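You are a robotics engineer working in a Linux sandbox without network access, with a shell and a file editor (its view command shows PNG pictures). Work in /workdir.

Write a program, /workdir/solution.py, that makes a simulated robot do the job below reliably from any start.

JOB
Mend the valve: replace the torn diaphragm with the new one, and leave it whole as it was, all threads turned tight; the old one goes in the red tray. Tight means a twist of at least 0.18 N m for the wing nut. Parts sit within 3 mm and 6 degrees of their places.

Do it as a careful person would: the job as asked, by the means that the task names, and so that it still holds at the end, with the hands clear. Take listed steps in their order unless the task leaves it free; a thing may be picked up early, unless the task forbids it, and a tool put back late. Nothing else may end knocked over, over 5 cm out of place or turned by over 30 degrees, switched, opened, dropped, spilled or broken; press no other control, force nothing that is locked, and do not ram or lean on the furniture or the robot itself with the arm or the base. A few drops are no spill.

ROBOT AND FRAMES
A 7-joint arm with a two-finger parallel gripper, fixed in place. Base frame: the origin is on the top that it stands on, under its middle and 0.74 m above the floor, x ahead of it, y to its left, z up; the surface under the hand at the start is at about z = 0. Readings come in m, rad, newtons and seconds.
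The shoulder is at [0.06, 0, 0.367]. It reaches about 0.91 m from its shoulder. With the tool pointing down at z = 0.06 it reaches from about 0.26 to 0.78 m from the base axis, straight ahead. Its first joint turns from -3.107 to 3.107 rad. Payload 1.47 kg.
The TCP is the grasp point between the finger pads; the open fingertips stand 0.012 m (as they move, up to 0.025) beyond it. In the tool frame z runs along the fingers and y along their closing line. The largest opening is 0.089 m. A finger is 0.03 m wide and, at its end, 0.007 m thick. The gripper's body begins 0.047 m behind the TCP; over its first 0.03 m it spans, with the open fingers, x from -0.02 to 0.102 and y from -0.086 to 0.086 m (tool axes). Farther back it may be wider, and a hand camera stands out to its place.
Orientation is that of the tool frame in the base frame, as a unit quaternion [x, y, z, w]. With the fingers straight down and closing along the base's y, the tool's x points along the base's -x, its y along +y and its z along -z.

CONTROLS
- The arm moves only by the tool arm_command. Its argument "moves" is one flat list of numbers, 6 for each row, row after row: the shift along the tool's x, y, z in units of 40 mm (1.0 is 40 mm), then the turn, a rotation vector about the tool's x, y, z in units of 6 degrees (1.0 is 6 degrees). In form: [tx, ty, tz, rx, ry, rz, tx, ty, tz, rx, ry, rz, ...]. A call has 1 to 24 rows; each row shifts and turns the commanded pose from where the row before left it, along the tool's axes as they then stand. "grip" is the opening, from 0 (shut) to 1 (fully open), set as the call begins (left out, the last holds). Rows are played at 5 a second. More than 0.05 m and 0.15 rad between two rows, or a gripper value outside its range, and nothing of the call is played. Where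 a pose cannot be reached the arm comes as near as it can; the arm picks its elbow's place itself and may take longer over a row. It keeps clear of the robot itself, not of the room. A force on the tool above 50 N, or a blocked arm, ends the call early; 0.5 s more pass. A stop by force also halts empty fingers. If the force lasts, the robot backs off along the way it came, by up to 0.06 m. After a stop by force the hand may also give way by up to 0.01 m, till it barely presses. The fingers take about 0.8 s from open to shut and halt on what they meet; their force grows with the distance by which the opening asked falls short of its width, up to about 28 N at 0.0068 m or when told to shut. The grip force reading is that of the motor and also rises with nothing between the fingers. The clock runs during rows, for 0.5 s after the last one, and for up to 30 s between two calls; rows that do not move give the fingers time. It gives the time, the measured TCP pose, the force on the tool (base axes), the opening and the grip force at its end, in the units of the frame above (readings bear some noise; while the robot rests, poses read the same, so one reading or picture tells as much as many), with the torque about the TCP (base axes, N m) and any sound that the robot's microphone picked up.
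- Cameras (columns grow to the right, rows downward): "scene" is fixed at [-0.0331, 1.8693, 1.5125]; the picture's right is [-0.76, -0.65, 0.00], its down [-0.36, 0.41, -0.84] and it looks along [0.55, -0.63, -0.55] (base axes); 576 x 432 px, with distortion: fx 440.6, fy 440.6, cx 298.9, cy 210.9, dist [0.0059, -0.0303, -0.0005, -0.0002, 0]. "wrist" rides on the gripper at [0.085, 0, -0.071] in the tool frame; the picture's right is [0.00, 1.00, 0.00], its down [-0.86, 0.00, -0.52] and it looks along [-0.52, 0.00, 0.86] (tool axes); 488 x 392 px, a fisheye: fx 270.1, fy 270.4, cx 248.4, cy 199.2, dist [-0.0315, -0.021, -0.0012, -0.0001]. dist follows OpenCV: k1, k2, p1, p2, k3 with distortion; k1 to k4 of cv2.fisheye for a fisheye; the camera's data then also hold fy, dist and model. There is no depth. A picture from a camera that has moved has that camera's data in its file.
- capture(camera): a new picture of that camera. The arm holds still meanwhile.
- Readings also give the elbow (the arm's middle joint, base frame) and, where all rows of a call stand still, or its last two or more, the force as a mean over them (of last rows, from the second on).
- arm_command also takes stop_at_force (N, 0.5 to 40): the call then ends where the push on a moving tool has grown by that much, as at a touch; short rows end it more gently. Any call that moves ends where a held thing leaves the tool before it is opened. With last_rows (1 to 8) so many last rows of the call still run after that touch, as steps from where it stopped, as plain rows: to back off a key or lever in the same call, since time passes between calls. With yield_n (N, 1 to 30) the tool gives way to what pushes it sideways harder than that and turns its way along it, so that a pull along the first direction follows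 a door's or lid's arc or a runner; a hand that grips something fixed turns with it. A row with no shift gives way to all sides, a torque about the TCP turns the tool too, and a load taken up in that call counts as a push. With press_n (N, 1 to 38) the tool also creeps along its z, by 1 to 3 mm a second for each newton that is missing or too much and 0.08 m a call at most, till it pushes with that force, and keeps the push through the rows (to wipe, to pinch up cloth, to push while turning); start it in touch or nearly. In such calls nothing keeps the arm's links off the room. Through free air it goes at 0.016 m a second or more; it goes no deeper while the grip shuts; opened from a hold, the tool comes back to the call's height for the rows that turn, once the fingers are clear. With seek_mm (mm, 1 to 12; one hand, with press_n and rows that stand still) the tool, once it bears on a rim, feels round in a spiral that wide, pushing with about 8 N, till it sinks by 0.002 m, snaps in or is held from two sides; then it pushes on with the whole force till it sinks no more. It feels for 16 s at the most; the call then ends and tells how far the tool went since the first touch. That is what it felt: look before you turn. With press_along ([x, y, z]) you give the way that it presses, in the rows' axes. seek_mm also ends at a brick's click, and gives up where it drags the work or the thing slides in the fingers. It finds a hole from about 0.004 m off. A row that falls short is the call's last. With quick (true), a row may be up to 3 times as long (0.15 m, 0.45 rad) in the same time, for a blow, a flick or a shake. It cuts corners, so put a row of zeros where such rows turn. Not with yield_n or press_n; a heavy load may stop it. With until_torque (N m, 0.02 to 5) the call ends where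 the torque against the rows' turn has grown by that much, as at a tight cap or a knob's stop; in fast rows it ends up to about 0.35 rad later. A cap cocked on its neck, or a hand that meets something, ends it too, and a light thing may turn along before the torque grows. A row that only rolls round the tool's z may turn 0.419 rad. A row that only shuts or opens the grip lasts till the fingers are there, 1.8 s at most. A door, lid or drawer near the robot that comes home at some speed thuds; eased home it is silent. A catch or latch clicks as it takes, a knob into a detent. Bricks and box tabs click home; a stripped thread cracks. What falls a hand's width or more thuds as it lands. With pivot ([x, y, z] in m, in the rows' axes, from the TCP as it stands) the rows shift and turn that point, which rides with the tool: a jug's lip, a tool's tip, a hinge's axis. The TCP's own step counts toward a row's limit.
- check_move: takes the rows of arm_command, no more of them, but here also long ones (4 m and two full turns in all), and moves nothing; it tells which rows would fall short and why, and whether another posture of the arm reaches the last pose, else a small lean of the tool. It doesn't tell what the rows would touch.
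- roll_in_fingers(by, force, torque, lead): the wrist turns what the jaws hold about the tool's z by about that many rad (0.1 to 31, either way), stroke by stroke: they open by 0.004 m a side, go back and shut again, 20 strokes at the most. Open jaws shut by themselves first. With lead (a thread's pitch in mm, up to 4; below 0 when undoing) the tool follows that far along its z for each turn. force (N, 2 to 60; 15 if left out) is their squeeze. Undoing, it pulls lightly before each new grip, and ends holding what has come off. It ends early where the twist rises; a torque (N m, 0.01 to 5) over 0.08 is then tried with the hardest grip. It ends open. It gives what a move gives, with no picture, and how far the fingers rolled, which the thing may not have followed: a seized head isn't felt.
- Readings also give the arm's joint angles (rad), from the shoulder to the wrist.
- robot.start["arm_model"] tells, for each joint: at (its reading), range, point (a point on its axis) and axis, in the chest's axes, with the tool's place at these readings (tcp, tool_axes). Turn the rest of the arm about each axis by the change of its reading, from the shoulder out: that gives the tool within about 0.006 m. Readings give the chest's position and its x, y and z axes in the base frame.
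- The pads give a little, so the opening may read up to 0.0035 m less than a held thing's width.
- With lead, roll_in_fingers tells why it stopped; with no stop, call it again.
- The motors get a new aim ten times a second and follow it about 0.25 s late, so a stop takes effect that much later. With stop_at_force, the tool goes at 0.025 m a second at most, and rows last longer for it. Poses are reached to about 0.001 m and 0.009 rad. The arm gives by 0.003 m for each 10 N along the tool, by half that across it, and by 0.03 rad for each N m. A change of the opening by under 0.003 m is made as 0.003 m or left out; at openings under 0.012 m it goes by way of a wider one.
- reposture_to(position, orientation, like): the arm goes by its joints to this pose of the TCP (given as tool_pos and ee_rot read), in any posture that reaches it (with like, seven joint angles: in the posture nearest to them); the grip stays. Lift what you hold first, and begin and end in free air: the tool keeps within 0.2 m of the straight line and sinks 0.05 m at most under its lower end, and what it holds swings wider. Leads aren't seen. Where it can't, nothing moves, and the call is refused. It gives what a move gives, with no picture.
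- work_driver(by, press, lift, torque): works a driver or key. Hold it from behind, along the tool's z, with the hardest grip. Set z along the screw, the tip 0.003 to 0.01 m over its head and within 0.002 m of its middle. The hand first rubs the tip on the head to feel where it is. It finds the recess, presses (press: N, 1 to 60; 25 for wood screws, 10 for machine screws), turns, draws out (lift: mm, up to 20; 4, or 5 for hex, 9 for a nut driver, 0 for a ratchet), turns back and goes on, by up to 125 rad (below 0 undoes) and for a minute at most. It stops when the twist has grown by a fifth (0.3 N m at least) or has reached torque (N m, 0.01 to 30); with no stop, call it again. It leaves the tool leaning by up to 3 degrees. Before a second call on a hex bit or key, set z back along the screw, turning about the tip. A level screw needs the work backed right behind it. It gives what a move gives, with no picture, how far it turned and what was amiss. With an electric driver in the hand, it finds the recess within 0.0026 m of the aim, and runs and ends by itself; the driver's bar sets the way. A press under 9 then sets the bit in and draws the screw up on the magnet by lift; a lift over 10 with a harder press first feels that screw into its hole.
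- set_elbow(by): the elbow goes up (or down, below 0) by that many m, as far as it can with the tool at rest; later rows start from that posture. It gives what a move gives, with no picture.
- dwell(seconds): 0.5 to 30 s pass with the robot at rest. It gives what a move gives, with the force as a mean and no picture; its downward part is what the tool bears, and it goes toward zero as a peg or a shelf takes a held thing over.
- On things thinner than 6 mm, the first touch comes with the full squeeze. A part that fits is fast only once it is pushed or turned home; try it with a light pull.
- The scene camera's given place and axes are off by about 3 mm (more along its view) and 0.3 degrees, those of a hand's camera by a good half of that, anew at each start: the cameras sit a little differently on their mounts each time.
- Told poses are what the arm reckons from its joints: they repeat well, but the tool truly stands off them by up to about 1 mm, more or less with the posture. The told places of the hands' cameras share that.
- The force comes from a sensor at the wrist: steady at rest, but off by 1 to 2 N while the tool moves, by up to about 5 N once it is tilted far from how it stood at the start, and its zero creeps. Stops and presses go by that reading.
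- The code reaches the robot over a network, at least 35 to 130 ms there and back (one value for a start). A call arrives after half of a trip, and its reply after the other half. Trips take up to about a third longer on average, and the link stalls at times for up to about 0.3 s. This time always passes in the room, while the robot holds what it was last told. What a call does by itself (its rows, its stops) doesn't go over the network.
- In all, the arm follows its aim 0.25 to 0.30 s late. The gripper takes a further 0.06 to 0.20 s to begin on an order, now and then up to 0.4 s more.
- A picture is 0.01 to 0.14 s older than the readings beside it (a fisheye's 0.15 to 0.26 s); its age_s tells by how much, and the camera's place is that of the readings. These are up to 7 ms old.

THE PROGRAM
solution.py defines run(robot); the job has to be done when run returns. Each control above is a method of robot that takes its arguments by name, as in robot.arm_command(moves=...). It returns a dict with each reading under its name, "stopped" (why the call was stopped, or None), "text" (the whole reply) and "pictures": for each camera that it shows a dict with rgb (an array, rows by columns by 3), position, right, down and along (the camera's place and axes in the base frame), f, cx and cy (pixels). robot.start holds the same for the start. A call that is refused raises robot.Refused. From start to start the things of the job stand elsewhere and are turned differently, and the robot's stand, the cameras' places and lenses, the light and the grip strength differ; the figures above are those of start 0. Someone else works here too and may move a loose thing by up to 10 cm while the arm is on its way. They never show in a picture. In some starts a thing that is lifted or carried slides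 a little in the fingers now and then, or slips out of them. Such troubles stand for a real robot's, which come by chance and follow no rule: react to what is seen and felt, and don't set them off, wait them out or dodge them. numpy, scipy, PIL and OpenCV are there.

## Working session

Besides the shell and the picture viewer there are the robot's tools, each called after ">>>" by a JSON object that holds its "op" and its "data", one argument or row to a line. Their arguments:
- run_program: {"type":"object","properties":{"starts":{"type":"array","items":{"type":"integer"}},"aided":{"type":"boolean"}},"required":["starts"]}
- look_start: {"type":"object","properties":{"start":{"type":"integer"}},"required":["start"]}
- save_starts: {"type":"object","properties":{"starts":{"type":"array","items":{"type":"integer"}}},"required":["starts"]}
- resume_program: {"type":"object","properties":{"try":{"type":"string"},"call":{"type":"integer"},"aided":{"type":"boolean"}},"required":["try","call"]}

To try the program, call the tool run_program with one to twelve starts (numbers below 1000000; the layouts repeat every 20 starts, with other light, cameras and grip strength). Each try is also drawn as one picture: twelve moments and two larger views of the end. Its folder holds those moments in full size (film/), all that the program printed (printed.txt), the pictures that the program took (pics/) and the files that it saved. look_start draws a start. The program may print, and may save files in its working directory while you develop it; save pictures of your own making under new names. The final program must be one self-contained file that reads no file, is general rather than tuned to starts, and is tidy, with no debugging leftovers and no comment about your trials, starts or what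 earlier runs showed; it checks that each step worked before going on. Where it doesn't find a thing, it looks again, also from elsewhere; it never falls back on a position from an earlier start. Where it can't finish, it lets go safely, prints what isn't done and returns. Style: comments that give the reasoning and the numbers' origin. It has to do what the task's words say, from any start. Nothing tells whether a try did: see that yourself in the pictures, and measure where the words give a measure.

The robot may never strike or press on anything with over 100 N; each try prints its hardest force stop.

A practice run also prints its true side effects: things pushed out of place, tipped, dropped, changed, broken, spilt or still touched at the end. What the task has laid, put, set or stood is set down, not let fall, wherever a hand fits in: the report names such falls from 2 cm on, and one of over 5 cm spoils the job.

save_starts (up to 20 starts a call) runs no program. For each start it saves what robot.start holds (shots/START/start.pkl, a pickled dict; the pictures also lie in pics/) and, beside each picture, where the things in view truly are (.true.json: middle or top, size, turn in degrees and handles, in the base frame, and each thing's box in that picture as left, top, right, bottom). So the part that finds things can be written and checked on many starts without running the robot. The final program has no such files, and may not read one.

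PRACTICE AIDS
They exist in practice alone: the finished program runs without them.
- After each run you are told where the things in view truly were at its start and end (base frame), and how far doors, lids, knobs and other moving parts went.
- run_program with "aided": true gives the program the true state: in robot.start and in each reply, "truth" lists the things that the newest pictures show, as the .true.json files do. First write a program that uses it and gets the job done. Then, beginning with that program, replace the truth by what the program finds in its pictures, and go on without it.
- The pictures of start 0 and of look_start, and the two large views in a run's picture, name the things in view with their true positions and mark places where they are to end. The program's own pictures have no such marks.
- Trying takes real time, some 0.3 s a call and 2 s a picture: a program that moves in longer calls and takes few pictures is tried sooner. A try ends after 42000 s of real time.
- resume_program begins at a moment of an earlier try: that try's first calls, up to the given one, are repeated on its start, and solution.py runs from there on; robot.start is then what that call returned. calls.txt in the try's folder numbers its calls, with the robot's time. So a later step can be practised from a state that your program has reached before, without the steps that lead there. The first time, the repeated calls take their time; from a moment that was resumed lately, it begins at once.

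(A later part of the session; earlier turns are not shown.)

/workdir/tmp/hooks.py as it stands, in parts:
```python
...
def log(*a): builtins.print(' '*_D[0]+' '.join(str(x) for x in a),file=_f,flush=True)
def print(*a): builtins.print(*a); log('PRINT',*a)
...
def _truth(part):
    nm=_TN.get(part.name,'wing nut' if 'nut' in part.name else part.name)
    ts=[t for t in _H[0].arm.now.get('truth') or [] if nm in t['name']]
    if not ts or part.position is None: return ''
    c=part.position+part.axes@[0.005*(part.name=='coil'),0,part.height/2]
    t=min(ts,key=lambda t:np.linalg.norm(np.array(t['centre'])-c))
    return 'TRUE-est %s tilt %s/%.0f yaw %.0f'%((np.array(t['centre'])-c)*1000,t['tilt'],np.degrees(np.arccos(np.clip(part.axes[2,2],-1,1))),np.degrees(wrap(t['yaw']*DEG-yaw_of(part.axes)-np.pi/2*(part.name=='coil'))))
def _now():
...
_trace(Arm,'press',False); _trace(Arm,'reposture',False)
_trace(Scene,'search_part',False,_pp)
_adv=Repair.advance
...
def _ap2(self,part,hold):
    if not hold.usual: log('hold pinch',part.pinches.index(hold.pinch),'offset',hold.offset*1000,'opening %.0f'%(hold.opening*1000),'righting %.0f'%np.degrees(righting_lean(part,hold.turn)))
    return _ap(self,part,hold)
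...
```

>>> {"op": "run_program", "data": {
  "starts": [41,42,43,44,47,49,54,57],
  "aided": true
}}

```text
start 41: the program ran to its end; ended at 2322 s after 878 calls; force stops 0; side effects: none; picture: runs/028_start41/film.png
truly, at the start (base frame, m): fill valve body middle [0.393, -0.123, 0.043], turned -175.0 degrees; new diaphragm middle [0.219, -0.113, 0.013], turned -150.0 degrees; valve bonnet middle [0.393, -0.123, 0.079], turned -175.0 degrees; clamp bracket middle [0.393, -0.123, 0.072], turned -175.0 degrees; solenoid coil middle [0.393, -0.118, 0.09], turned -175.0 degrees; wing nut middle [0.436, -0.119, 0.083], turned -175.0 degrees; wing nut middle [0.351, -0.127, 0.083], turned -175.0 degrees; coil cap middle [0.393, -0.123, 0.112], turned -175.0 degrees; scrap top [0.19, -0.315, 0.004], turned 180.0 degrees
truly, at the end (base frame, m): fill valve body middle [0.393, -0.123, 0.043], turned -175.0 degrees; valve bonnet middle [0.393, -0.123, 0.079], turned -119.0 degrees; clamp bracket middle [0.393, -0.123, 0.072], turned -174.0 degrees; solenoid coil middle [0.598, 0.128, 0.015], turned 147.0 degrees; wing nut middle [0.436, -0.119, 0.083], turned -126.0 degrees; wing nut middle [0.335, -0.053, 0.005], turned -126.0 degrees; coil cap middle [0.536, -0.071, 0.006], turned -99.0 degrees; torn diaphragm middle [0.215, -0.294, 0.013], turned -137.0 degrees; scrap top [0.19, -0.315, 0.004], turned 180.0 degrees; white spares tray middle [0.219, -0.112, 0.006], turned -150.0 degrees; red tray middle [0.19, -0.315, 0.013], turned 180.0 degrees
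Setback: the coil has slipped out of the fingers.
Setback: the bracket has slipped out of the fingers.
Setback: the new diaphragm has slipped out of the fingers.
Setback: the new diaphragm has slid in the fingers.
Setback: the bonnet has slipped out of the fingers.
Setback: the second wing nut has slipped out of the fingers.
Setback: the second wing nut lay out of the fingers' reach.
Setback: the first wing nut is not where it was.
Setback: the first wing nut has slipped out of the fingers.
Setback: the first wing nut lay out of the fingers' reach.
Setback: the first wing nut lay out of the fingers' reach.
Setback: the first wing nut lay out of the fingers' reach.
Setback: the first wing nut lay out of the fingers' reach.
Setback: the first wing nut lay out of the fingers' reach.
Setback: the first wing nut lay out of the fingers' reach.
Setback: something is in the way to the first wing nut.
Setback: something is in the way to the first wing nut.
Setback: dev: too many searches.
Setback: dev: too many searches.
Stopped: the first wing nut cannot be brought to the valve.
Not done: the first wing nut is not in its place; the coil is not in its place; the cap is not in its place.

start 42: the program ran to its end; ended at 2596 s after 1014 calls; force stops 0; side effects: none; picture: runs/028_start42/film.png
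truly, at the start (base frame, m): fill valve body middle [0.435, -0.013, 0.043], turned -173.0 degrees; new diaphragm middle [0.277, 0.0, 0.013], turned 178.0 degrees; valve bonnet middle [0.435, -0.013, 0.079], turned -173.0 degrees; clamp bracket middle [0.435, -0.013, 0.072], turned -173.0 degrees; solenoid coil middle [0.435, -0.008, 0.09], turned -173.0 degrees; wing nut middle [0.478, -0.007, 0.083], turned -173.0 degrees; wing nut middle [0.393, -0.018, 0.083], turned -173.0 degrees; coil cap middle [0.435, -0.013, 0.112], turned -173.0 degrees; scrap top [0.24, -0.165, 0.004], turned 180.0 degrees; red tray middle [0.24, -0.165, 0.013], turned 180.0 degrees; valve leaflet middle [0.48, -0.38, 0.133], turned 180.0 degrees; white spares tray middle [0.277, 0.0, 0.006], turned 178.0 degrees
truly, at the end (base frame, m): fill valve body middle [0.435, -0.013, 0.043], turned -173.0 degrees; valve bonnet middle [0.435, -0.013, 0.079], turned 171.0 degrees; clamp bracket middle [0.434, -0.013, 0.072], turned -173.0 degrees; solenoid coil middle [0.34, 0.135, 0.015], turned -64.0 degrees; wing nut middle [0.478, -0.007, 0.083], turned 64.0 degrees; wing nut middle [0.371, 0.224, 0.005], turned 82.0 degrees; coil cap middle [0.593, -0.018, 0.006], turned -100.0 degrees; torn diaphragm middle [0.277, -0.131, 0.013], turned -15.0 degrees; scrap top [0.241, -0.162, 0.004], turned -179.0 degrees; white spares tray middle [0.277, 0.0, 0.006], turned 178.0 degrees; red tray middle [0.241, -0.162, 0.013], turned -179.0 degrees; grey work tray middle [0.752, -0.101, 0.008], turned -177.0 degrees; valve leaflet middle [0.48, -0.38, 0.133], turned 180.0 degrees
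Setback: the first wing nut has slipped out of the fingers.
Setback: the first wing nut lay out of the fingers' reach.
Setback: dev: too many searches.
Setback: dev: too many searches.
Setback: the second wing nut has slipped out of the fingers.
Setback: the second wing nut is not between the fingers.
Setback: the second wing nut lay out of the fingers' reach.
Setback: the bracket has slipped out of the fingers.
Setback: something is in the way to the bracket.
Setback: something is in the way to the bracket.
Setback: something is in the way to the bracket.
Setback: something is in the way to the bracket.
Setback: something is in the way to the bracket.
Setback: the bracket lay out of the fingers' reach.
Setback: the plunger has slipped out of the fingers.
Setback: the torn diaphragm has slipped out of the fingers.
Setback: a move fell short (out of reach).
Setback: the new diaphragm has slid in the fingers.
Setback: the second wing nut has slipped out of the fingers.
Setback: dev: too many searches.
Setback: dev: too many searches.
Setback: dev: too many searches.
Stopped: the first wing nut cannot be brought to the valve.
Not done: the first wing nut is not in its place; the coil is not in its place; the cap is not in its place.

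start 43: the program ran to its end; ended at 3247 s after 1188 calls; force stops 1, the hardest at 60 N; side effects: none; picture: runs/028_start43/film.png
truly, at the start (base frame, m): fill valve body middle [0.449, -0.11, 0.043], turned 142.0 degrees; new diaphragm middle [0.223, -0.134, 0.013], turned -147.0 degrees; clamp bracket middle [0.449, -0.11, 0.072], turned 142.0 degrees; solenoid coil middle [0.452, -0.106, 0.09], turned 142.0 degrees; wing nut middle [0.415, -0.084, 0.083], turned 142.0 degrees; scrap top [0.189, -0.311, 0.004], turned 180.0 degrees; red tray middle [0.189, -0.311, 0.013], turned 180.0 degrees; white spares tray middle [0.223, -0.134, 0.006], turned -147.0 degrees; valve leaflet middle [0.462, -0.53, 0.133], turned 176.0 degrees
truly, at the end (base frame, m): fill valve body middle [0.446, -0.108, 0.043], turned 143.0 degrees; valve bonnet middle [0.447, -0.108, 0.079], turned 82.0 degrees; clamp bracket middle [0.447, -0.108, 0.072], turned 143.0 degrees; solenoid coil middle [0.367, 0.043, 0.015], turned -127.0 degrees; wing nut middle [0.494, -0.096, 0.02], turned 140.0 degrees; wing nut middle [0.389, 0.14, 0.005], turned -115.0 degrees; coil cap middle [0.308, 0.151, 0.006], turned -130.0 degrees; torn diaphragm middle [0.225, -0.279, 0.013], turned 43.0 degrees; scrap top [0.189, -0.311, 0.004], turned -180.0 degrees; grey work tray middle [0.696, -0.249, 0.008], turned -179.0 degrees
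Setback: the cap has slipped out of the fingers.
Setback: something is in the way to the cap.
Setback: the cap has moved.
Setback: a move fell short (out of reach).
Setback: a move fell short (out of reach).
Setback: a move fell short (out of reach).
Setback: dev: too many searches.
Setback: dev: too many searches.
Setback: the coil has slipped out of the fingers.
Setback: a move fell short (out of reach).
Setback: the first wing nut has slipped out of the fingers.
Setback: the first wing nut lay out of the fingers' reach.
Setback: the first wing nut lay out of the fingers' reach.
Setback: the first wing nut lay out of the fingers' reach.
Setback: the first wing nut lay out of the fingers' reach.
Setback: the first wing nut lay out of the fingers' reach.
Setback: the first wing nut lay out of the fingers' reach.
Setback: a move fell short (out of reach).
Setback: dev: too many searches.
Setback: dev: too many searches.
Setback: the second wing nut has slipped out of the fingers.
Setback: the bracket has slipped out of the fingers.
Setback: the new diaphragm has slipped out of the fingers.
Setback: a move fell short (out of reach).
Setback: the plunger meets no seat.
Setback: the bonnet has slipped out of the fingers.
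Setback: a move fell short (out of reach).
Setback: the second wing nut has slipped out of the fingers.
Setback: the second wing nut lay out of the fingers' reach.
Setback: a move fell short (out of reach).
Setback: the second wing nut lay out of the fingers' reach.
Setback: the second wing nut lay out of the fingers' reach.
Setback: the second wing nut lay out of the fingers' reach.
Setback: the second wing nut lay out of the fingers' reach.
Setback: the second wing nut lay out of the fingers' reach.
Setback: the second wing nut lay out of the fingers' reach.
Setback: dev: too many searches.
Setback: dev: too many searches.
Stopped: the second wing nut cannot be brought to the valve.
Not done: the second wing nut is not in its place; the first wing nut is not in its place; the coil is not in its place; the cap is not in its place.

start 44: the program ran to its end; ended at 2772 s after 1032 calls; force stops 0; side effects: fv torn was dropped, not set down; picture: runs/028_start44/film.png
truly, at the start (base frame, m): fill valve body middle [0.46, -0.109, 0.043], turned 142.0 degrees; new diaphragm middle [0.276, -0.034, 0.013], turned -168.0 degrees; valve bonnet middle [0.46, -0.109, 0.079], turned 142.0 degrees; clamp bracket middle [0.46, -0.109, 0.072], turned 142.0 degrees; solenoid coil middle [0.463, -0.105, 0.09], turned 142.0 degrees; wing nut middle [0.494, -0.135, 0.083], turned 142.0 degrees; wing nut middle [0.426, -0.083, 0.083], turned 142.0 degrees; coil cap middle [0.46, -0.109, 0.112], turned 142.0 degrees; scrap top [0.24, -0.215, 0.004], turned 180.0 degrees; white spares tray middle [0.276, -0.034, 0.006], turned -168.0 degrees
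truly, at the end (base frame, m): fill valve body middle [0.459, -0.109, 0.043], turned 142.0 degrees; new diaphragm middle [0.46, -0.109, 0.054], turned 14.0 degrees; valve plunger middle [0.337, 0.152, 0.004], turned 176.0 degrees; valve bonnet middle [0.584, 0.009, 0.034], turned -142.0 degrees; clamp bracket middle [0.493, 0.077, 0.003], turned -170.0 degrees; solenoid coil middle [0.366, 0.09, 0.015], turned 107.0 degrees; wing nut middle [0.597, 0.119, 0.008], turned -67.0 degrees; coil cap middle [0.476, 0.191, 0.006], turned 126.0 degrees; torn diaphragm middle [0.302, -0.137, 0.01], turned -105.0 degrees; scrap top [0.24, -0.215, 0.004], turned -180.0 degrees; white spares tray middle [0.276, -0.035, 0.006], turned -168.0 degrees
Setback: the cap has slipped out of the fingers.
Setback: the second wing nut has slipped out of the fingers.
Setback: the second wing nut has moved.
Setback: the second wing nut is not between the fingers.
Setback: the second wing nut is not between the fingers.
Setback: the second wing nut has moved.
Setback: something is in the way to the second wing nut.
Setback: the second wing nut lay out of the fingers' reach.
Setback: dev: too many searches.
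Setback: dev: too many searches.
Setback: the bonnet has slipped out of the fingers.
Setback: the bonnet is not between the fingers.
Setback: the plunger has slipped out of the fingers.
Setback: a move fell short (out of reach).
Setback: the torn diaphragm has slipped out of the fingers.
Setback: the torn diaphragm is not where it was.
Setback: the torn diaphragm has moved.
Setback: the torn diaphragm is not where it was.
Setback: the torn diaphragm has moved.
Setback: the torn diaphragm is not where it was.
Setback: the torn diaphragm is not where it was.
Setback: something is in the way to the torn diaphragm.
Setback: something is in the way to the torn diaphragm.
Setback: something is in the way to the torn diaphragm.
Setback: dev: too many searches.
Setback: dev: too many searches.
Setback: the new diaphragm has slipped out of the fingers.
Setback: the new diaphragm has moved.
Setback: the plunger has slipped out of the fingers.
Setback: the plunger has moved.
Setback: the plunger has moved.
Setback: a move fell short (out of reach).
Setback: a move fell short (out of reach).
Setback: dev: too many searches.
Setback: dev: too many searches.
Stopped: the plunger cannot be brought to the valve.
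Stopped: a move fell short (out of reach).
Not done: the torn diaphragm has not been laid in the red tray; the plunger is not in its place; the bonnet is not in its place; the bracket is not in its place; the second wing nut is not in its place; the first wing nut is not in its place; the coil is not in its place; the cap is not in its place.

start 47: the program ran to its end; ended at 3809 s after 1239 calls; force stops 0; side effects: none; picture: runs/028_start47/film.png
truly, at the start (base frame, m): fill valve body middle [0.355, -0.064, 0.043], turned -121.0 degrees; new diaphragm middle [0.187, -0.079, 0.013], turned 175.0 degrees; valve bonnet middle [0.355, -0.064, 0.079], turned -121.0 degrees; clamp bracket middle [0.355, -0.064, 0.072], turned -121.0 degrees; solenoid coil middle [0.351, -0.061, 0.09], turned -121.0 degrees; wing nut middle [0.333, -0.101, 0.083], turned -121.0 degrees; coil cap middle [0.355, -0.064, 0.112], turned -121.0 degrees; scrap top [0.14, -0.265, 0.004], turned -180.0 degrees; red tray middle [0.14, -0.265, 0.013], turned -180.0 degrees; valve leaflet middle [0.406, -0.48, 0.133], turned 178.0 degrees; white spares tray middle [0.187, -0.079, 0.006], turned 175.0 degrees
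truly, at the end (base frame, m): fill valve body middle [0.355, -0.064, 0.043], turned -121.0 degrees; new diaphragm middle [0.187, -0.079, 0.013], turned 175.0 degrees; valve plunger middle [0.355, -0.064, 0.07], turned -121.0 degrees; valve bonnet middle [0.384, -0.048, 0.082], turned -139.0 degrees; clamp bracket middle [0.496, 0.064, 0.003], turned -171.0 degrees; solenoid coil middle [0.369, 0.11, 0.015], turned -70.0 degrees; coil cap middle [0.597, 0.008, 0.006], turned -90.0 degrees; torn diaphragm middle [0.355, -0.064, 0.054], turned -121.0 degrees; scrap top [0.14, -0.265, 0.004], turned -180.0 degrees; white spares tray middle [0.187, -0.079, 0.006], turned 175.0 degrees; red tray middle [0.14, -0.265, 0.013], turned -180.0 degrees
Setback: something is in the way to the plunger.
Setback: the plunger is not in its seat.
Setback: something is in the way to the plunger.
Setback: something is in the way to the plunger.
Setback: the plunger is not in its seat.
Setback: something is in the way to the plunger.
Setback: something is in the way to the plunger.
Setback: the plunger is not in its seat.
Setback: something is in the way to the plunger.
Setback: something is in the way to the plunger.
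Setback: the plunger is not in its seat.
Setback: something is in the way to the plunger.
Setback: something is in the way to the plunger.
Setback: the plunger is not in its seat.
Setback: something is in the way to the plunger.
Setback: something is in the way to the plunger.
Setback: the plunger is not in its seat.
Setback: something is in the way to the plunger.
Setback: something is in the way to the plunger.
Setback: the plunger is not in its seat.
Setback: something is in the way to the torn diaphragm.
Setback: something is in the way to the torn diaphragm.
Setback: the torn diaphragm is not in its seat.
Setback: something is in the way to the torn diaphragm.
Setback: something is in the way to the torn diaphragm.
Setback: the torn diaphragm is not in its seat.
Setback: something is in the way to the torn diaphragm.
Setback: something is in the way to the torn diaphragm.
Setback: the torn diaphragm is not in its seat.
Setback: something is in the way to the torn diaphragm.
Setback: something is in the way to the torn diaphragm.
Setback: the torn diaphragm is not in its seat.
Setback: something is in the way to the torn diaphragm.
Setback: something is in the way to the torn diaphragm.
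Setback: the torn diaphragm is not in its seat.
Setback: something is in the way to the torn diaphragm.
Setback: something is in the way to the torn diaphragm.
Setback: the torn diaphragm is not in its seat.
Setback: something is in the way to the torn diaphragm.
Setback: something is in the way to the torn diaphragm.
Setback: the torn diaphragm is not in its seat.
Setback: something is in the way to the torn diaphragm.
Stopped: the torn diaphragm cannot be brought to the tray.
Not done: the torn diaphragm has not been laid in the red tray; the new diaphragm is not in its place; the plunger is not in its place; the bonnet is not in its place; the bracket is not in its place; the second wing nut is not in its place; the first wing nut is not in its place; the coil is not in its place; the cap is not in its place.

start 49: the program ran to its end; ended at 2125 s after 690 calls; force stops 0; side effects: none; picture: runs/028_start49/film.png
truly, at the start (base frame, m): fill valve body middle [0.534, -0.232, 0.043], turned 151.0 degrees; new diaphragm middle [0.344, -0.183, 0.013], turned -175.0 degrees; valve bonnet middle [0.534, -0.232, 0.079], turned 151.0 degrees; clamp bracket middle [0.534, -0.232, 0.072], turned 151.0 degrees; solenoid coil middle [0.536, -0.228, 0.09], turned 151.0 degrees; wing nut middle [0.572, -0.253, 0.083], turned 151.0 degrees; wing nut middle [0.496, -0.211, 0.083], turned 151.0 degrees; coil cap middle [0.534, -0.232, 0.112], turned 151.0 degrees; scrap top [0.29, -0.315, 0.004], turned 180.0 degrees; white spares tray middle [0.344, -0.183, 0.006], turned -175.0 degrees; red tray middle [0.29, -0.315, 0.013], turned 180.0 degrees; valve leaflet middle [0.524, -0.543, 0.133], turned 180.0 degrees
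truly, at the end (base frame, m): fill valve body middle [0.534, -0.232, 0.043], turned 151.0 degrees; new diaphragm middle [0.533, -0.233, 0.054], turned -91.0 degrees; valve bonnet middle [0.633, -0.201, 0.021], turned 61.0 degrees; clamp bracket middle [0.497, -0.048, 0.003], turned 174.0 degrees; solenoid coil middle [0.366, -0.04, 0.015], turned 83.0 degrees; wing nut middle [0.494, 0.071, 0.008], turned 171.0 degrees; coil cap middle [0.413, 0.037, 0.006], turned 169.0 degrees; torn diaphragm middle [0.324, -0.288, 0.013], turned 53.0 degrees; scrap top [0.29, -0.315, 0.004], turned 180.0 degrees; red tray middle [0.29, -0.315, 0.013], turned 180.0 degrees; valve leaflet middle [0.524, -0.543, 0.133], turned 180.0 degrees; white spares tray middle [0.344, -0.183, 0.006], turned -175.0 degrees
Setback: the cap has slipped out of the fingers.
Setback: the cap has moved.
Setback: the new diaphragm is not where it was.
Setback: the bonnet has slipped out of the fingers.
Setback: the bonnet is not to be seen.
Setback: the bonnet is not to be seen.
Setback: the bonnet is not to be seen.
Stopped: the bonnet cannot be brought to the valve.
Not done: the bonnet is not in its place; the bracket is not in its place; the second wing nut is not in its place; the first wing nut is not in its place; the coil is not in its place; the cap is not in its place.

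start 54: the program ran to its end; ended at 2255 s after 971 calls; force stops 0; side effects: none; picture: runs/028_start54/film.png
truly, at the start (base frame, m): fill valve body middle [0.357, -0.155, 0.043], turned 130.0 degrees; new diaphragm middle [0.177, -0.127, 0.013], turned 165.0 degrees; valve bonnet middle [0.357, -0.155, 0.079], turned 130.0 degrees; clamp bracket middle [0.357, -0.155, 0.072], turned 130.0 degrees; solenoid coil middle [0.361, -0.152, 0.09], turned 130.0 degrees; wing nut middle [0.384, -0.188, 0.083], turned 130.0 degrees; wing nut middle [0.329, -0.122, 0.083], turned 130.0 degrees; coil cap middle [0.357, -0.155, 0.112], turned 130.0 degrees; scrap top [0.14, -0.265, 0.004], turned 180.0 degrees; red tray middle [0.14, -0.265, 0.013], turned 180.0 degrees; valve leaflet middle [0.385, -0.485, 0.133], turned -179.0 degrees; white spares tray middle [0.177, -0.127, 0.006], turned 165.0 degrees
truly, at the end (base frame, m): fill valve body middle [0.356, -0.154, 0.043], turned 130.0 degrees; new diaphragm middle [0.304, -0.122, 0.03], turned 95.0 degrees; valve plunger middle [0.35, -0.229, 0.019], turned 113.0 degrees; valve bonnet middle [0.357, -0.155, 0.079], turned -23.0 degrees; clamp bracket middle [0.357, -0.155, 0.072], turned 130.0 degrees; solenoid coil middle [0.358, 0.074, 0.015], turned 104.0 degrees; wing nut middle [0.533, 0.101, 0.005], turned -105.0 degrees; wing nut middle [0.594, 0.012, 0.005], turned 94.0 degrees; coil cap middle [0.368, 0.16, 0.006], turned 118.0 degrees; torn diaphragm middle [0.172, -0.235, 0.013], turned 46.0 degrees; scrap top [0.14, -0.265, 0.004], turned 180.0 degrees; white spares tray middle [0.177, -0.127, 0.006], turned 165.0 degrees; red tray middle [0.14, -0.265, 0.013],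 turned 180.0 degrees; valve leaflet middle [0.385, -0.485, 0.133], turned -179.0 degrees
Setback: the cap has slipped out of the fingers.
Setback: the first wing nut has slipped out of the fingers.
Setback: a move fell short (out of reach).
Setback: a move fell short (out of reach).
Setback: a move fell short (out of reach).
Setback: a move fell short (out of reach).
Setback: dev: too many searches.
Setback: dev: too many searches.
Setback: the second wing nut has slipped out of the fingers.
Setback: a move fell short (out of reach).
Setback: a move fell short (out of reach).
Setback: a move fell short (out of reach).
Setback: a move fell short (out of reach).
Setback: dev: too many searches.
Setback: dev: too many searches.
Setback: the bonnet has slipped out of the fingers.
Setback: the torn diaphragm has slipped out of the fingers.
Setback: the plunger has slipped out of the fingers.
Setback: the bonnet has slid in the fingers.
Setback: the bonnet does not go into its place.
Setback: the bracket has slipped out of the fingers.
Setback: dev: too many searches.
Setback: dev: too many searches.
Setback: dev: too many searches.
Stopped: the second wing nut cannot be brought to the valve.
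Not done: the second wing nut is not in its place; the first wing nut is not in its place; the coil is not in its place; the cap is not in its place.

start 57: the program ran to its end; ended at 2813 s after 1038 calls; force stops 1, the hardest at 50 N; side effects: none; picture: runs/028_start57/film.png
truly, at the start (base frame, m): fill valve body middle [0.501, -0.045, 0.043], turned -168.0 degrees; new diaphragm middle [0.312, -0.067, 0.013], turned -171.0 degrees; valve bonnet middle [0.501, -0.045, 0.079], turned -168.0 degrees; clamp bracket middle [0.501, -0.045, 0.072], turned -168.0 degrees; solenoid coil middle [0.5, -0.04, 0.09], turned -168.0 degrees; wing nut middle [0.543, -0.035, 0.083], turned -168.0 degrees; wing nut middle [0.459, -0.054, 0.083], turned -168.0 degrees; coil cap middle [0.501, -0.045, 0.112], turned -168.0 degrees; scrap top [0.29, -0.215, 0.004], turned 180.0 degrees; red tray middle [0.29, -0.215, 0.013], turned 180.0 degrees; valve leaflet middle [0.53, -0.43, 0.133], turned 180.0 degrees; white spares tray middle [0.312, -0.067, 0.006], turned -171.0 degrees
truly, at the end (base frame, m): fill valve body middle [0.5, -0.045, 0.043], turned -168.0 degrees; valve bonnet middle [0.5, -0.045, 0.079], turned -173.0 degrees; clamp bracket middle [0.5, -0.044, 0.072], turned -168.0 degrees; solenoid coil middle [0.357, 0.073, 0.015], turned 104.0 degrees; wing nut middle [0.355, 0.16, 0.005], turned 58.0 degrees; coil cap middle [0.4, 0.236, 0.006], turned -75.0 degrees; torn diaphragm middle [0.325, -0.187, 0.013], turned -124.0 degrees; scrap top [0.29, -0.214, 0.004], turned -180.0 degrees; white spares tray middle [0.296, -0.054, 0.006], turned -176.0 degrees
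Setback: the cap has slipped out of the fingers.
Setback: the cap is not where it was.
Setback: the coil has slipped out of the fingers.
Setback: the bracket has slipped out of the fingers.
Setback: the bonnet has slipped out of the fingers.
Setback: the plunger has slipped out of the fingers.
Setback: the new diaphragm has slipped out of the fingers.
Setback: the new diaphragm lay out of the fingers' reach.
Setback: the new diaphragm has slid in the fingers.
Setback: the new diaphragm has slid in the fingers.
Setback: the plunger has slipped out of the fingers.
Setback: the plunger meets no seat.
Setback: the bracket has slipped out of the fingers.
Setback: the second wing nut has slipped out of the fingers.
Setback: the second wing nut is not between the fingers.
Setback: a move fell short (out of reach).
Setback: the second wing nut has slipped out of the fingers.
Setback: the second wing nut has moved.
Setback: the second wing nut lay out of the fingers' reach.
Setback: dev: too many searches.
Stopped: the second wing nut cannot be brought to the valve.
Not done: the second wing nut is not in its place; the first wing nut is not in its place; the coil is not in its place; the cap is not in its place.
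```

```bash
cd /workdir; cat > tmp/sum2.py <<'E'
import sys,glob,re
# sum2.py run [regex on part]: compact recovery trace
r=sys.argv[1]; pat=sys.argv[2] if len(sys.argv)>2 else ''
last=None
for l in open('/workdir/runs/%s/log.txt'%r):
    s=l.strip()
    if re.search(r'search_part.*False|dev: too|slipped out|grew',s): continue
    if not (s.startswith(('DROP','hold pinch','unreach','! c')) or re.search(r'search_part|drag_clear| X (approach|close_on|lift|pick_up|set_down|find_part|insert|take_from|get_clear|drag|withdraw)|^part p\d+ .*False',s)): continue
    if s.startswith('! c') and re.search('None (pop|snap)|it sank|left the tool',s): continue
    s=re.sub(r'\s+',' ',s); s=s.replace(' wing nut','N').replace('search_part','S').replace('TRUE-est','err').replace('the commanded pose is now the measured one','')
    s=re.sub(r' F \[.*?\] Mz \S+','',s); s=re.sub(r'(-?\d+)\.\d?(?=[ \]])',r'\1',s)
    key=re.sub(r'c\d+ X \w+\(.*?\)','',s)
    if key==last: continue
    last=key
    if s.startswith('unreach'): s=s[:0] if not pat=='u' else s[:140]
    if s: print(s[:200])
E
python3 tmp/sum2.py 028_start41; echo; python3 tmp/sum2.py 028_start42
```

```text
c18 p8 S(new diaphragm:lost) -> True at [ 212 -114 -2] tilt 0 err [6 1 7] tilt 0/0 yaw -150
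DROP coil off 6/15 at [ -7 -84 112]
c77 p23 S(coil:lost) -> True at [358 118 16] tilt 90 err [-0 -0 -0] tilt 90/90 yaw -91 cpu 10.3
hold pinch 1 offset [-13 -0 29] opening 54 righting 70
DROP bracket off 8/14 at [-86 -87 73]
c283 p34 S(bracket:lost) -> True at [470 -40 0 ] tilt 0 err [-0 -0 0] tilt 0/0 yaw -1 cpu 24.4
hold pinch 0 offset [-13 -0 25] opening 54 righting -0
c354 p47 S(new diaphragm:lost) -> True at [ 218 -113 4 ] tilt 0 err [ 0 -0 0] tilt 0/0 yaw -150
hold pinch 0 offset [12 -0 30 ] opening 35 righting -28
DROP new diaphragm on 14/15 at [-0 1 93]
c398 p55 S(new diaphragm:lost) -> True at [ 385 -122 50 ] tilt 0 err [1 0 0] tilt 15/0 yaw 176 cpu 9.9
c409 X insert(new diaphragm:hand) the new diaphragm has slid in the fingers | p [ 392 -119 93] yaw -84 lean 0 gap 7 q [ 0 0 -0 2 0 0 0]
DROP bonnet on 15/17 at [ -0 -0 167]
c503 p78 S(bonnet:lost) -> True at [426 24 26] tilt 107 err [-0 1 0] tilt 107/107 yaw -176 cpu 17.1
hold pinch 0 offset [-45 0 32] opening 35 righting 79
c532 p85 S(bonnet:lost) -> True at [418 122 0 ] tilt 0 err [0 0 0] tilt 0/0 yaw -20 cpu 13.9
DROP secondN on 13/18 at [-46 -58 115]
c597 p98 S(secondN:lost) -> True at [431 -49 0 ] tilt 0 err [ 0 -0 0 ] tilt 0/0 yaw 178 cpu 24.2
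c603 p98 drag_clear(secondN:loose) -> p [431 -4 73] yaw 7 lean -0 gap 0.0
c603 X pick_up(secondN:loose) the secondN lay out of the fingers' reach | p [431 -4 73] yaw 7 lean -0 gap 0 q [-0 0 0 2 -0 0 0]
c612 p101 S(secondN:lost) -> True at [432 -49 0 ] tilt 0 err [0 0 0 ] tilt 0/0 yaw -180 cpu 28.8
hold pinch 0 offset [-12 -0 26] opening 21 righting -0
c716 X pick_up(firstN:loose) the firstN is not where it was | p [379 39 69 ] yaw -11 lean -0 gap 36 q [-0 0 0 2 -0 0 0]
c725 p111 S(firstN:lost) -> True at [369 39 0 ] tilt 0 err [0 0 0 ] tilt 0/0 yaw -179 cpu 17.9
DROP firstN on 12/18 at [ 25 -39 118]
c748 p116 S(firstN:lost) -> True at [342 -66 5] tilt 85 err [ 1 0 -0] tilt 90/85 yaw -177 cpu 24.7
c755 p116 drag_clear(firstN:loose) -> p [329 -8 73] yaw 62 lean -0 gap 0.0
c755 X pick_up(firstN:loose) the firstN lay out of the fingers' reach | p [329 -8 73] yaw 62 lean -0 gap 0 q [ 0 0 -0 2 0 0 -1]
c764 p119 S(firstN:lost) -> True at [341 -61 9] tilt 121 err [ 0 0 -0] tilt 121/121 yaw 179 cpu 24.8
c771 p119 drag_clear(firstN:loose) -> p [336 -11 76] yaw 93 lean 0 gap 0.0
c771 X pick_up(firstN:loose) the firstN lay out of the fingers' reach | p [336 -11 76] yaw 93 lean 0 gap 0 q [ 0 0 -0 2 0 0 -1]
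c780 p122 S(firstN:lost) -> True at [341 -61 9] tilt 121 err [ 0 0 -0] tilt 121/121 yaw -180 cpu 21.7
c787 p122 drag_clear(firstN:loose) -> p [336 -12 77] yaw 93 lean 0 gap 0.0
c787 X pick_up(firstN:loose) the firstN lay out of the fingers' reach | p [336 -12 77] yaw 93 lean 0 gap 0 q [ 0 0 -0 2 0 0 -1]
c796 p125 S(firstN:lost) -> True at [340 -61 9] tilt 121 err [ 0 0 -0] tilt 121/121 yaw -180 cpu 20.1
c803 p125 drag_clear(firstN:loose) -> p [335 -11 77] yaw 93 lean -0 gap 0.0
c803 X pick_up(firstN:loose) the firstN lay out of the fingers' reach | p [335 -11 77] yaw 93 lean -0 gap 0 q [ 0 0 -0 2 0 0 -1]
c812 p128 S(firstN:lost) -> True at [340 -60 9] tilt 121 err [ 0 -0 -0] tilt 121/121 yaw 179 cpu 20.6
c819 p128 drag_clear(firstN:loose) -> p [335 -10 74] yaw 63 lean -0 gap 0.0
c819 X pick_up(firstN:loose) the firstN lay out of the fingers' reach | p [335 -10 74] yaw 63 lean -0 gap 0 q [ 0 0 -0 2 0 0 -1]
c828 p131 S(firstN:lost) -> True at [340 -60 9] tilt 121 err [ 0 -0 -0] tilt 121/121 yaw 180 cpu 30.3
c835 p131 drag_clear(firstN:loose) -> p [336 -11 77] yaw 63 lean 0 gap 0.0
c835 X pick_up(firstN:loose) the firstN lay out of the fingers' reach | p [336 -11 77] yaw 63 lean 0 gap 0 q [ 0 0 -0 2 0 0 -1]
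c844 p134 S(firstN:lost) -> True at [340 -56 9] tilt 121 err [ 0 -0 -0] tilt 121/121 yaw 180 cpu 28.7
hold pinch 1 offset [-20 0 16] opening 37 righting 121
c850 X approach(firstN:lost) something is in the way to the firstN | p [323 -45 39] yaw 146 lean -0 gap 36 q [-0 0 0 2 0 -0 -2]
c859 p138 S(firstN:lost) -> True at [340 -56 9] tilt 121 err [ 0 -0 -0] tilt 121/121 yaw 179 cpu 34.0
hold pinch 1 offset [-20 0 16] opening 37 righting 121
c867 X approach(firstN:lost) something is in the way to the firstN | p [324 -44 38] yaw 145 lean -0 gap 36 q [-0 0 0 2 0 -0 -2]

c18 p8 S(new diaphragm:lost) -> True at [272 2 -2] tilt 0 err [ 4 -2 7] tilt 0/0 yaw 178
! c133 282 None thud
DROP firstN off 5/17 at [ 23 -77 96]
c143 p16 S(firstN:lost) -> True at [419 63 9] tilt 121 err [-1 -0 -0] tilt 121/121 yaw -2 cpu 32.7
c149 p16 drag_clear(firstN:loose) -> p [425 114 76] yaw 56 lean 0 gap 0.0
c149 X pick_up(firstN:loose) the firstN lay out of the fingers' reach | p [425 114 76] yaw 56 lean 0 gap 0 q [ 0 0 0 2 -0 0 -0]
c158 p19 S(firstN:lost) -> True at [419 72 9] tilt 121 err [-0 0 -0] tilt 121/121 yaw -3 cpu 35.1
hold pinch 1 offset [-16 -0 16] opening 48 righting 121
c183 p24 S(firstN:lost) -> True at [366 224 9] tilt 121 err [-0 -0 -0] tilt 121/121 yaw -0 cpu 20.2
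hold pinch 1 offset [-16 0 16] opening 48 righting 121
c207 p29 S(firstN:lost) -> True at [364 226 9] tilt 121 err [-0 -1 -0] tilt 121/121 yaw -1 cpu 17.8
hold pinch 1 offset [-16 -0 16] opening 48 righting 121
c230 p34 S(firstN:lost) -> True at [366 224 9] tilt 121 err [-0 -0 -0] tilt 121/121 yaw -3 cpu 23.3
hold pinch 1 offset [-16 0 16] opening 48 righting 121
c254 p39 S(firstN:lost) -> True at [364 225 9] tilt 121 err [-0 -0 -0] tilt 121/121 yaw 0 cpu 22.3
hold pinch 1 offset [-16 -0 16] opening 48 righting 121
c277 p44 S(firstN:lost) -> True at [365 224 9] tilt 121 err [-0 -0 -0] tilt 121/121 yaw -2 cpu 21.8
hold pinch 1 offset [-16 0 16] opening 48 righting 121
c300 p49 S(firstN:lost) -> True at [364 226 9] tilt 121 err [-0 -1 -0] tilt 121/121 yaw 0 cpu 18.9
hold pinch 1 offset [-16 -0 16] opening 48 righting 121
c324 p54 S(firstN:lost) -> True at [365 225 9] tilt 121 err [-0 -1 -0] tilt 121/121 yaw 0 cpu 18.0
hold pinch 1 offset [-16 -0 16] opening 48 righting 121
DROP secondN off 2/15 at [-67 -18 127]
c439 p60 S(secondN:lost) -> True at [564 0 5] tilt 90 err [-1 0 0] tilt 90/90 yaw -175 cpu 35.5
hold pinch 1 offset [ 0 -0 21] opening 48 righting 90
c448 X close_on(secondN:lost) the secondN is not between the fingers | p [566 -1 33] yaw 0 lean 0 gap 48 q [ 0 0 -0 2 0 0 -0 ]
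c458 p65 S(secondN:lost) -> True at [575 4 9] tilt 121 err [-1 0 -0] tilt 121/121 yaw 176 cpu 28.5
c464 p65 drag_clear(secondN:loose) -> p [559 41 75] yaw 0 lean -0 gap 0.0
c464 X pick_up(secondN:loose) the secondN lay out of the fingers' reach | p [559 41 75] yaw 0 lean -0 gap 0 q [ 0 0 0 2 -0 0 0]
c473 p68 S(secondN:lost) -> True at [569 15 0 ] tilt 0 err [-1 0 0 ] tilt 0/0 yaw -180 cpu 24.7
DROP bracket off 7/14 at [-44 -98 82]
c515 p75 S(bracket:lost) -> True at [466 76 0 ] tilt 0 err [-0 0 0] tilt 0/0 yaw -0 cpu 22.5
hold pinch 0 offset [-19 -0 25] opening 43 righting -0
c520 X approach(bracket:lost) something is in the way to the bracket | p [485 79 31] yaw 11 lean -0 gap 43 q [-0 0 0 2 -0 0 0]
c529 p79 S(bracket:lost) -> True at [466 76 0 ] tilt 0 err [-0 0 0] tilt 0/0 yaw -0 cpu 24.2
hold pinch 0 offset [-21 -0 25] opening 43 righting -0
c534 X approach(bracket:lost) something is in the way to the bracket | p [486 80 31] yaw 11 lean -0 gap 42 q [-0 0 0 2 -0 0 0]
c543 p83 S(bracket:lost) -> True at [466 76 0 ] tilt 0 err [-0 0 0] tilt 0/0 yaw -0 cpu 24.1
hold pinch 0 offset [-21 0 25] opening 43 righting -0
c548 X approach(bracket:lost) something is in the way to the bracket | p [486 80 31 ] yaw 11 lean -0 gap 42 q [-0 0 0 2 -0 0 0]
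c559 p87 S(bracket:lost) -> True at [466 76 0 ] tilt 0 err [-0 0 0] tilt 0/0 yaw -0 cpu 22.0
hold pinch 0 offset [-19 -0 25] opening 43 righting -0
c564 X approach(bracket:lost) something is in the way to the bracket | p [485 79 31] yaw 11 lean -0 gap 43 q [ 0 0 0 2 -0 0 0 ]
c573 p91 S(bracket:lost) -> True at [466 76 0 ] tilt 0 err [-0 0 0] tilt 0/0 yaw -0 cpu 16.7
hold pinch 0 offset [-19 -0 25] opening 43 righting -0
c578 X approach(bracket:lost) something is in the way to the bracket | p [485 80 31] yaw 11 lean 0 gap 43 q [ 0 0 0 2 -0 0 0]
c587 p95 S(bracket:lost) -> True at [466 76 0 ] tilt 0 err [-0 0 0] tilt 0/0 yaw -0 cpu 18.0
c594 p95 drag_clear(bracket:loose) -> p [466 121 75] yaw 26 lean -0 gap 0.0
c594 X pick_up(bracket:loose) the bracket lay out of the fingers' reach | p [466 121 75] yaw 26 lean -0 gap 0 q [-0 0 0 2 -0 0 0]
c603 p98 S(bracket:lost) -> True at [467 119 0 ] tilt 0 err [-0 0 0] tilt 0/0 yaw 0 cpu 16.2
DROP plunger off 16/19 at [ -22 -263 56]
c658 p107 S(plunger:lost) -> True at [425 248 0 ] tilt 0 err [-1 -0 0 ] tilt 0/0 yaw -62 cpu 7.0
DROP torn diaphragm off 1/19 at [ 8 14 109 ]
c694 p114 S(torn diaphragm:lost) -> True at [388 -42 27] tilt 110 err [-1 0 0] tilt 110/110 yaw 26 cpu 17.6
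hold pinch 0 offset [-22 0 19] opening 35 righting 100
c710 X set_down(torn diaphragm:hand, bench) a move fell short (out of reach) | p [336 125 84] yaw 29 lean 42 gap 14 q [ 1 1 -0 3 -0 -1 0]
c729 p119 S(torn diaphragm:lost) -> True at [564 234 0 ] tilt 0 err [-0 0 0 ] tilt 0/0 yaw 53 cpu 12.2
c757 p126 S(new diaphragm:lost) -> True at [277 1 4 ] tilt 0 err [-0 -1 0] tilt 0/0 yaw 178 cpu 3.5
hold pinch 0 offset [ 7 -0 31] opening 35 righting -10
c787 X insert(new diaphragm:hand) the new diaphragm has slid in the fingers | p [436 -12 94] yaw -82 lean -0 gap 8 q [ 0 0 -0 2 0 0 1]
DROP secondN on 14/15 at [-43 -0 126]
c918 p154 S(secondN:lost) -> True at [478 -7 79] tilt 0 err [-0 0 0] tilt 0/0 yaw 180 cpu 34.1
```

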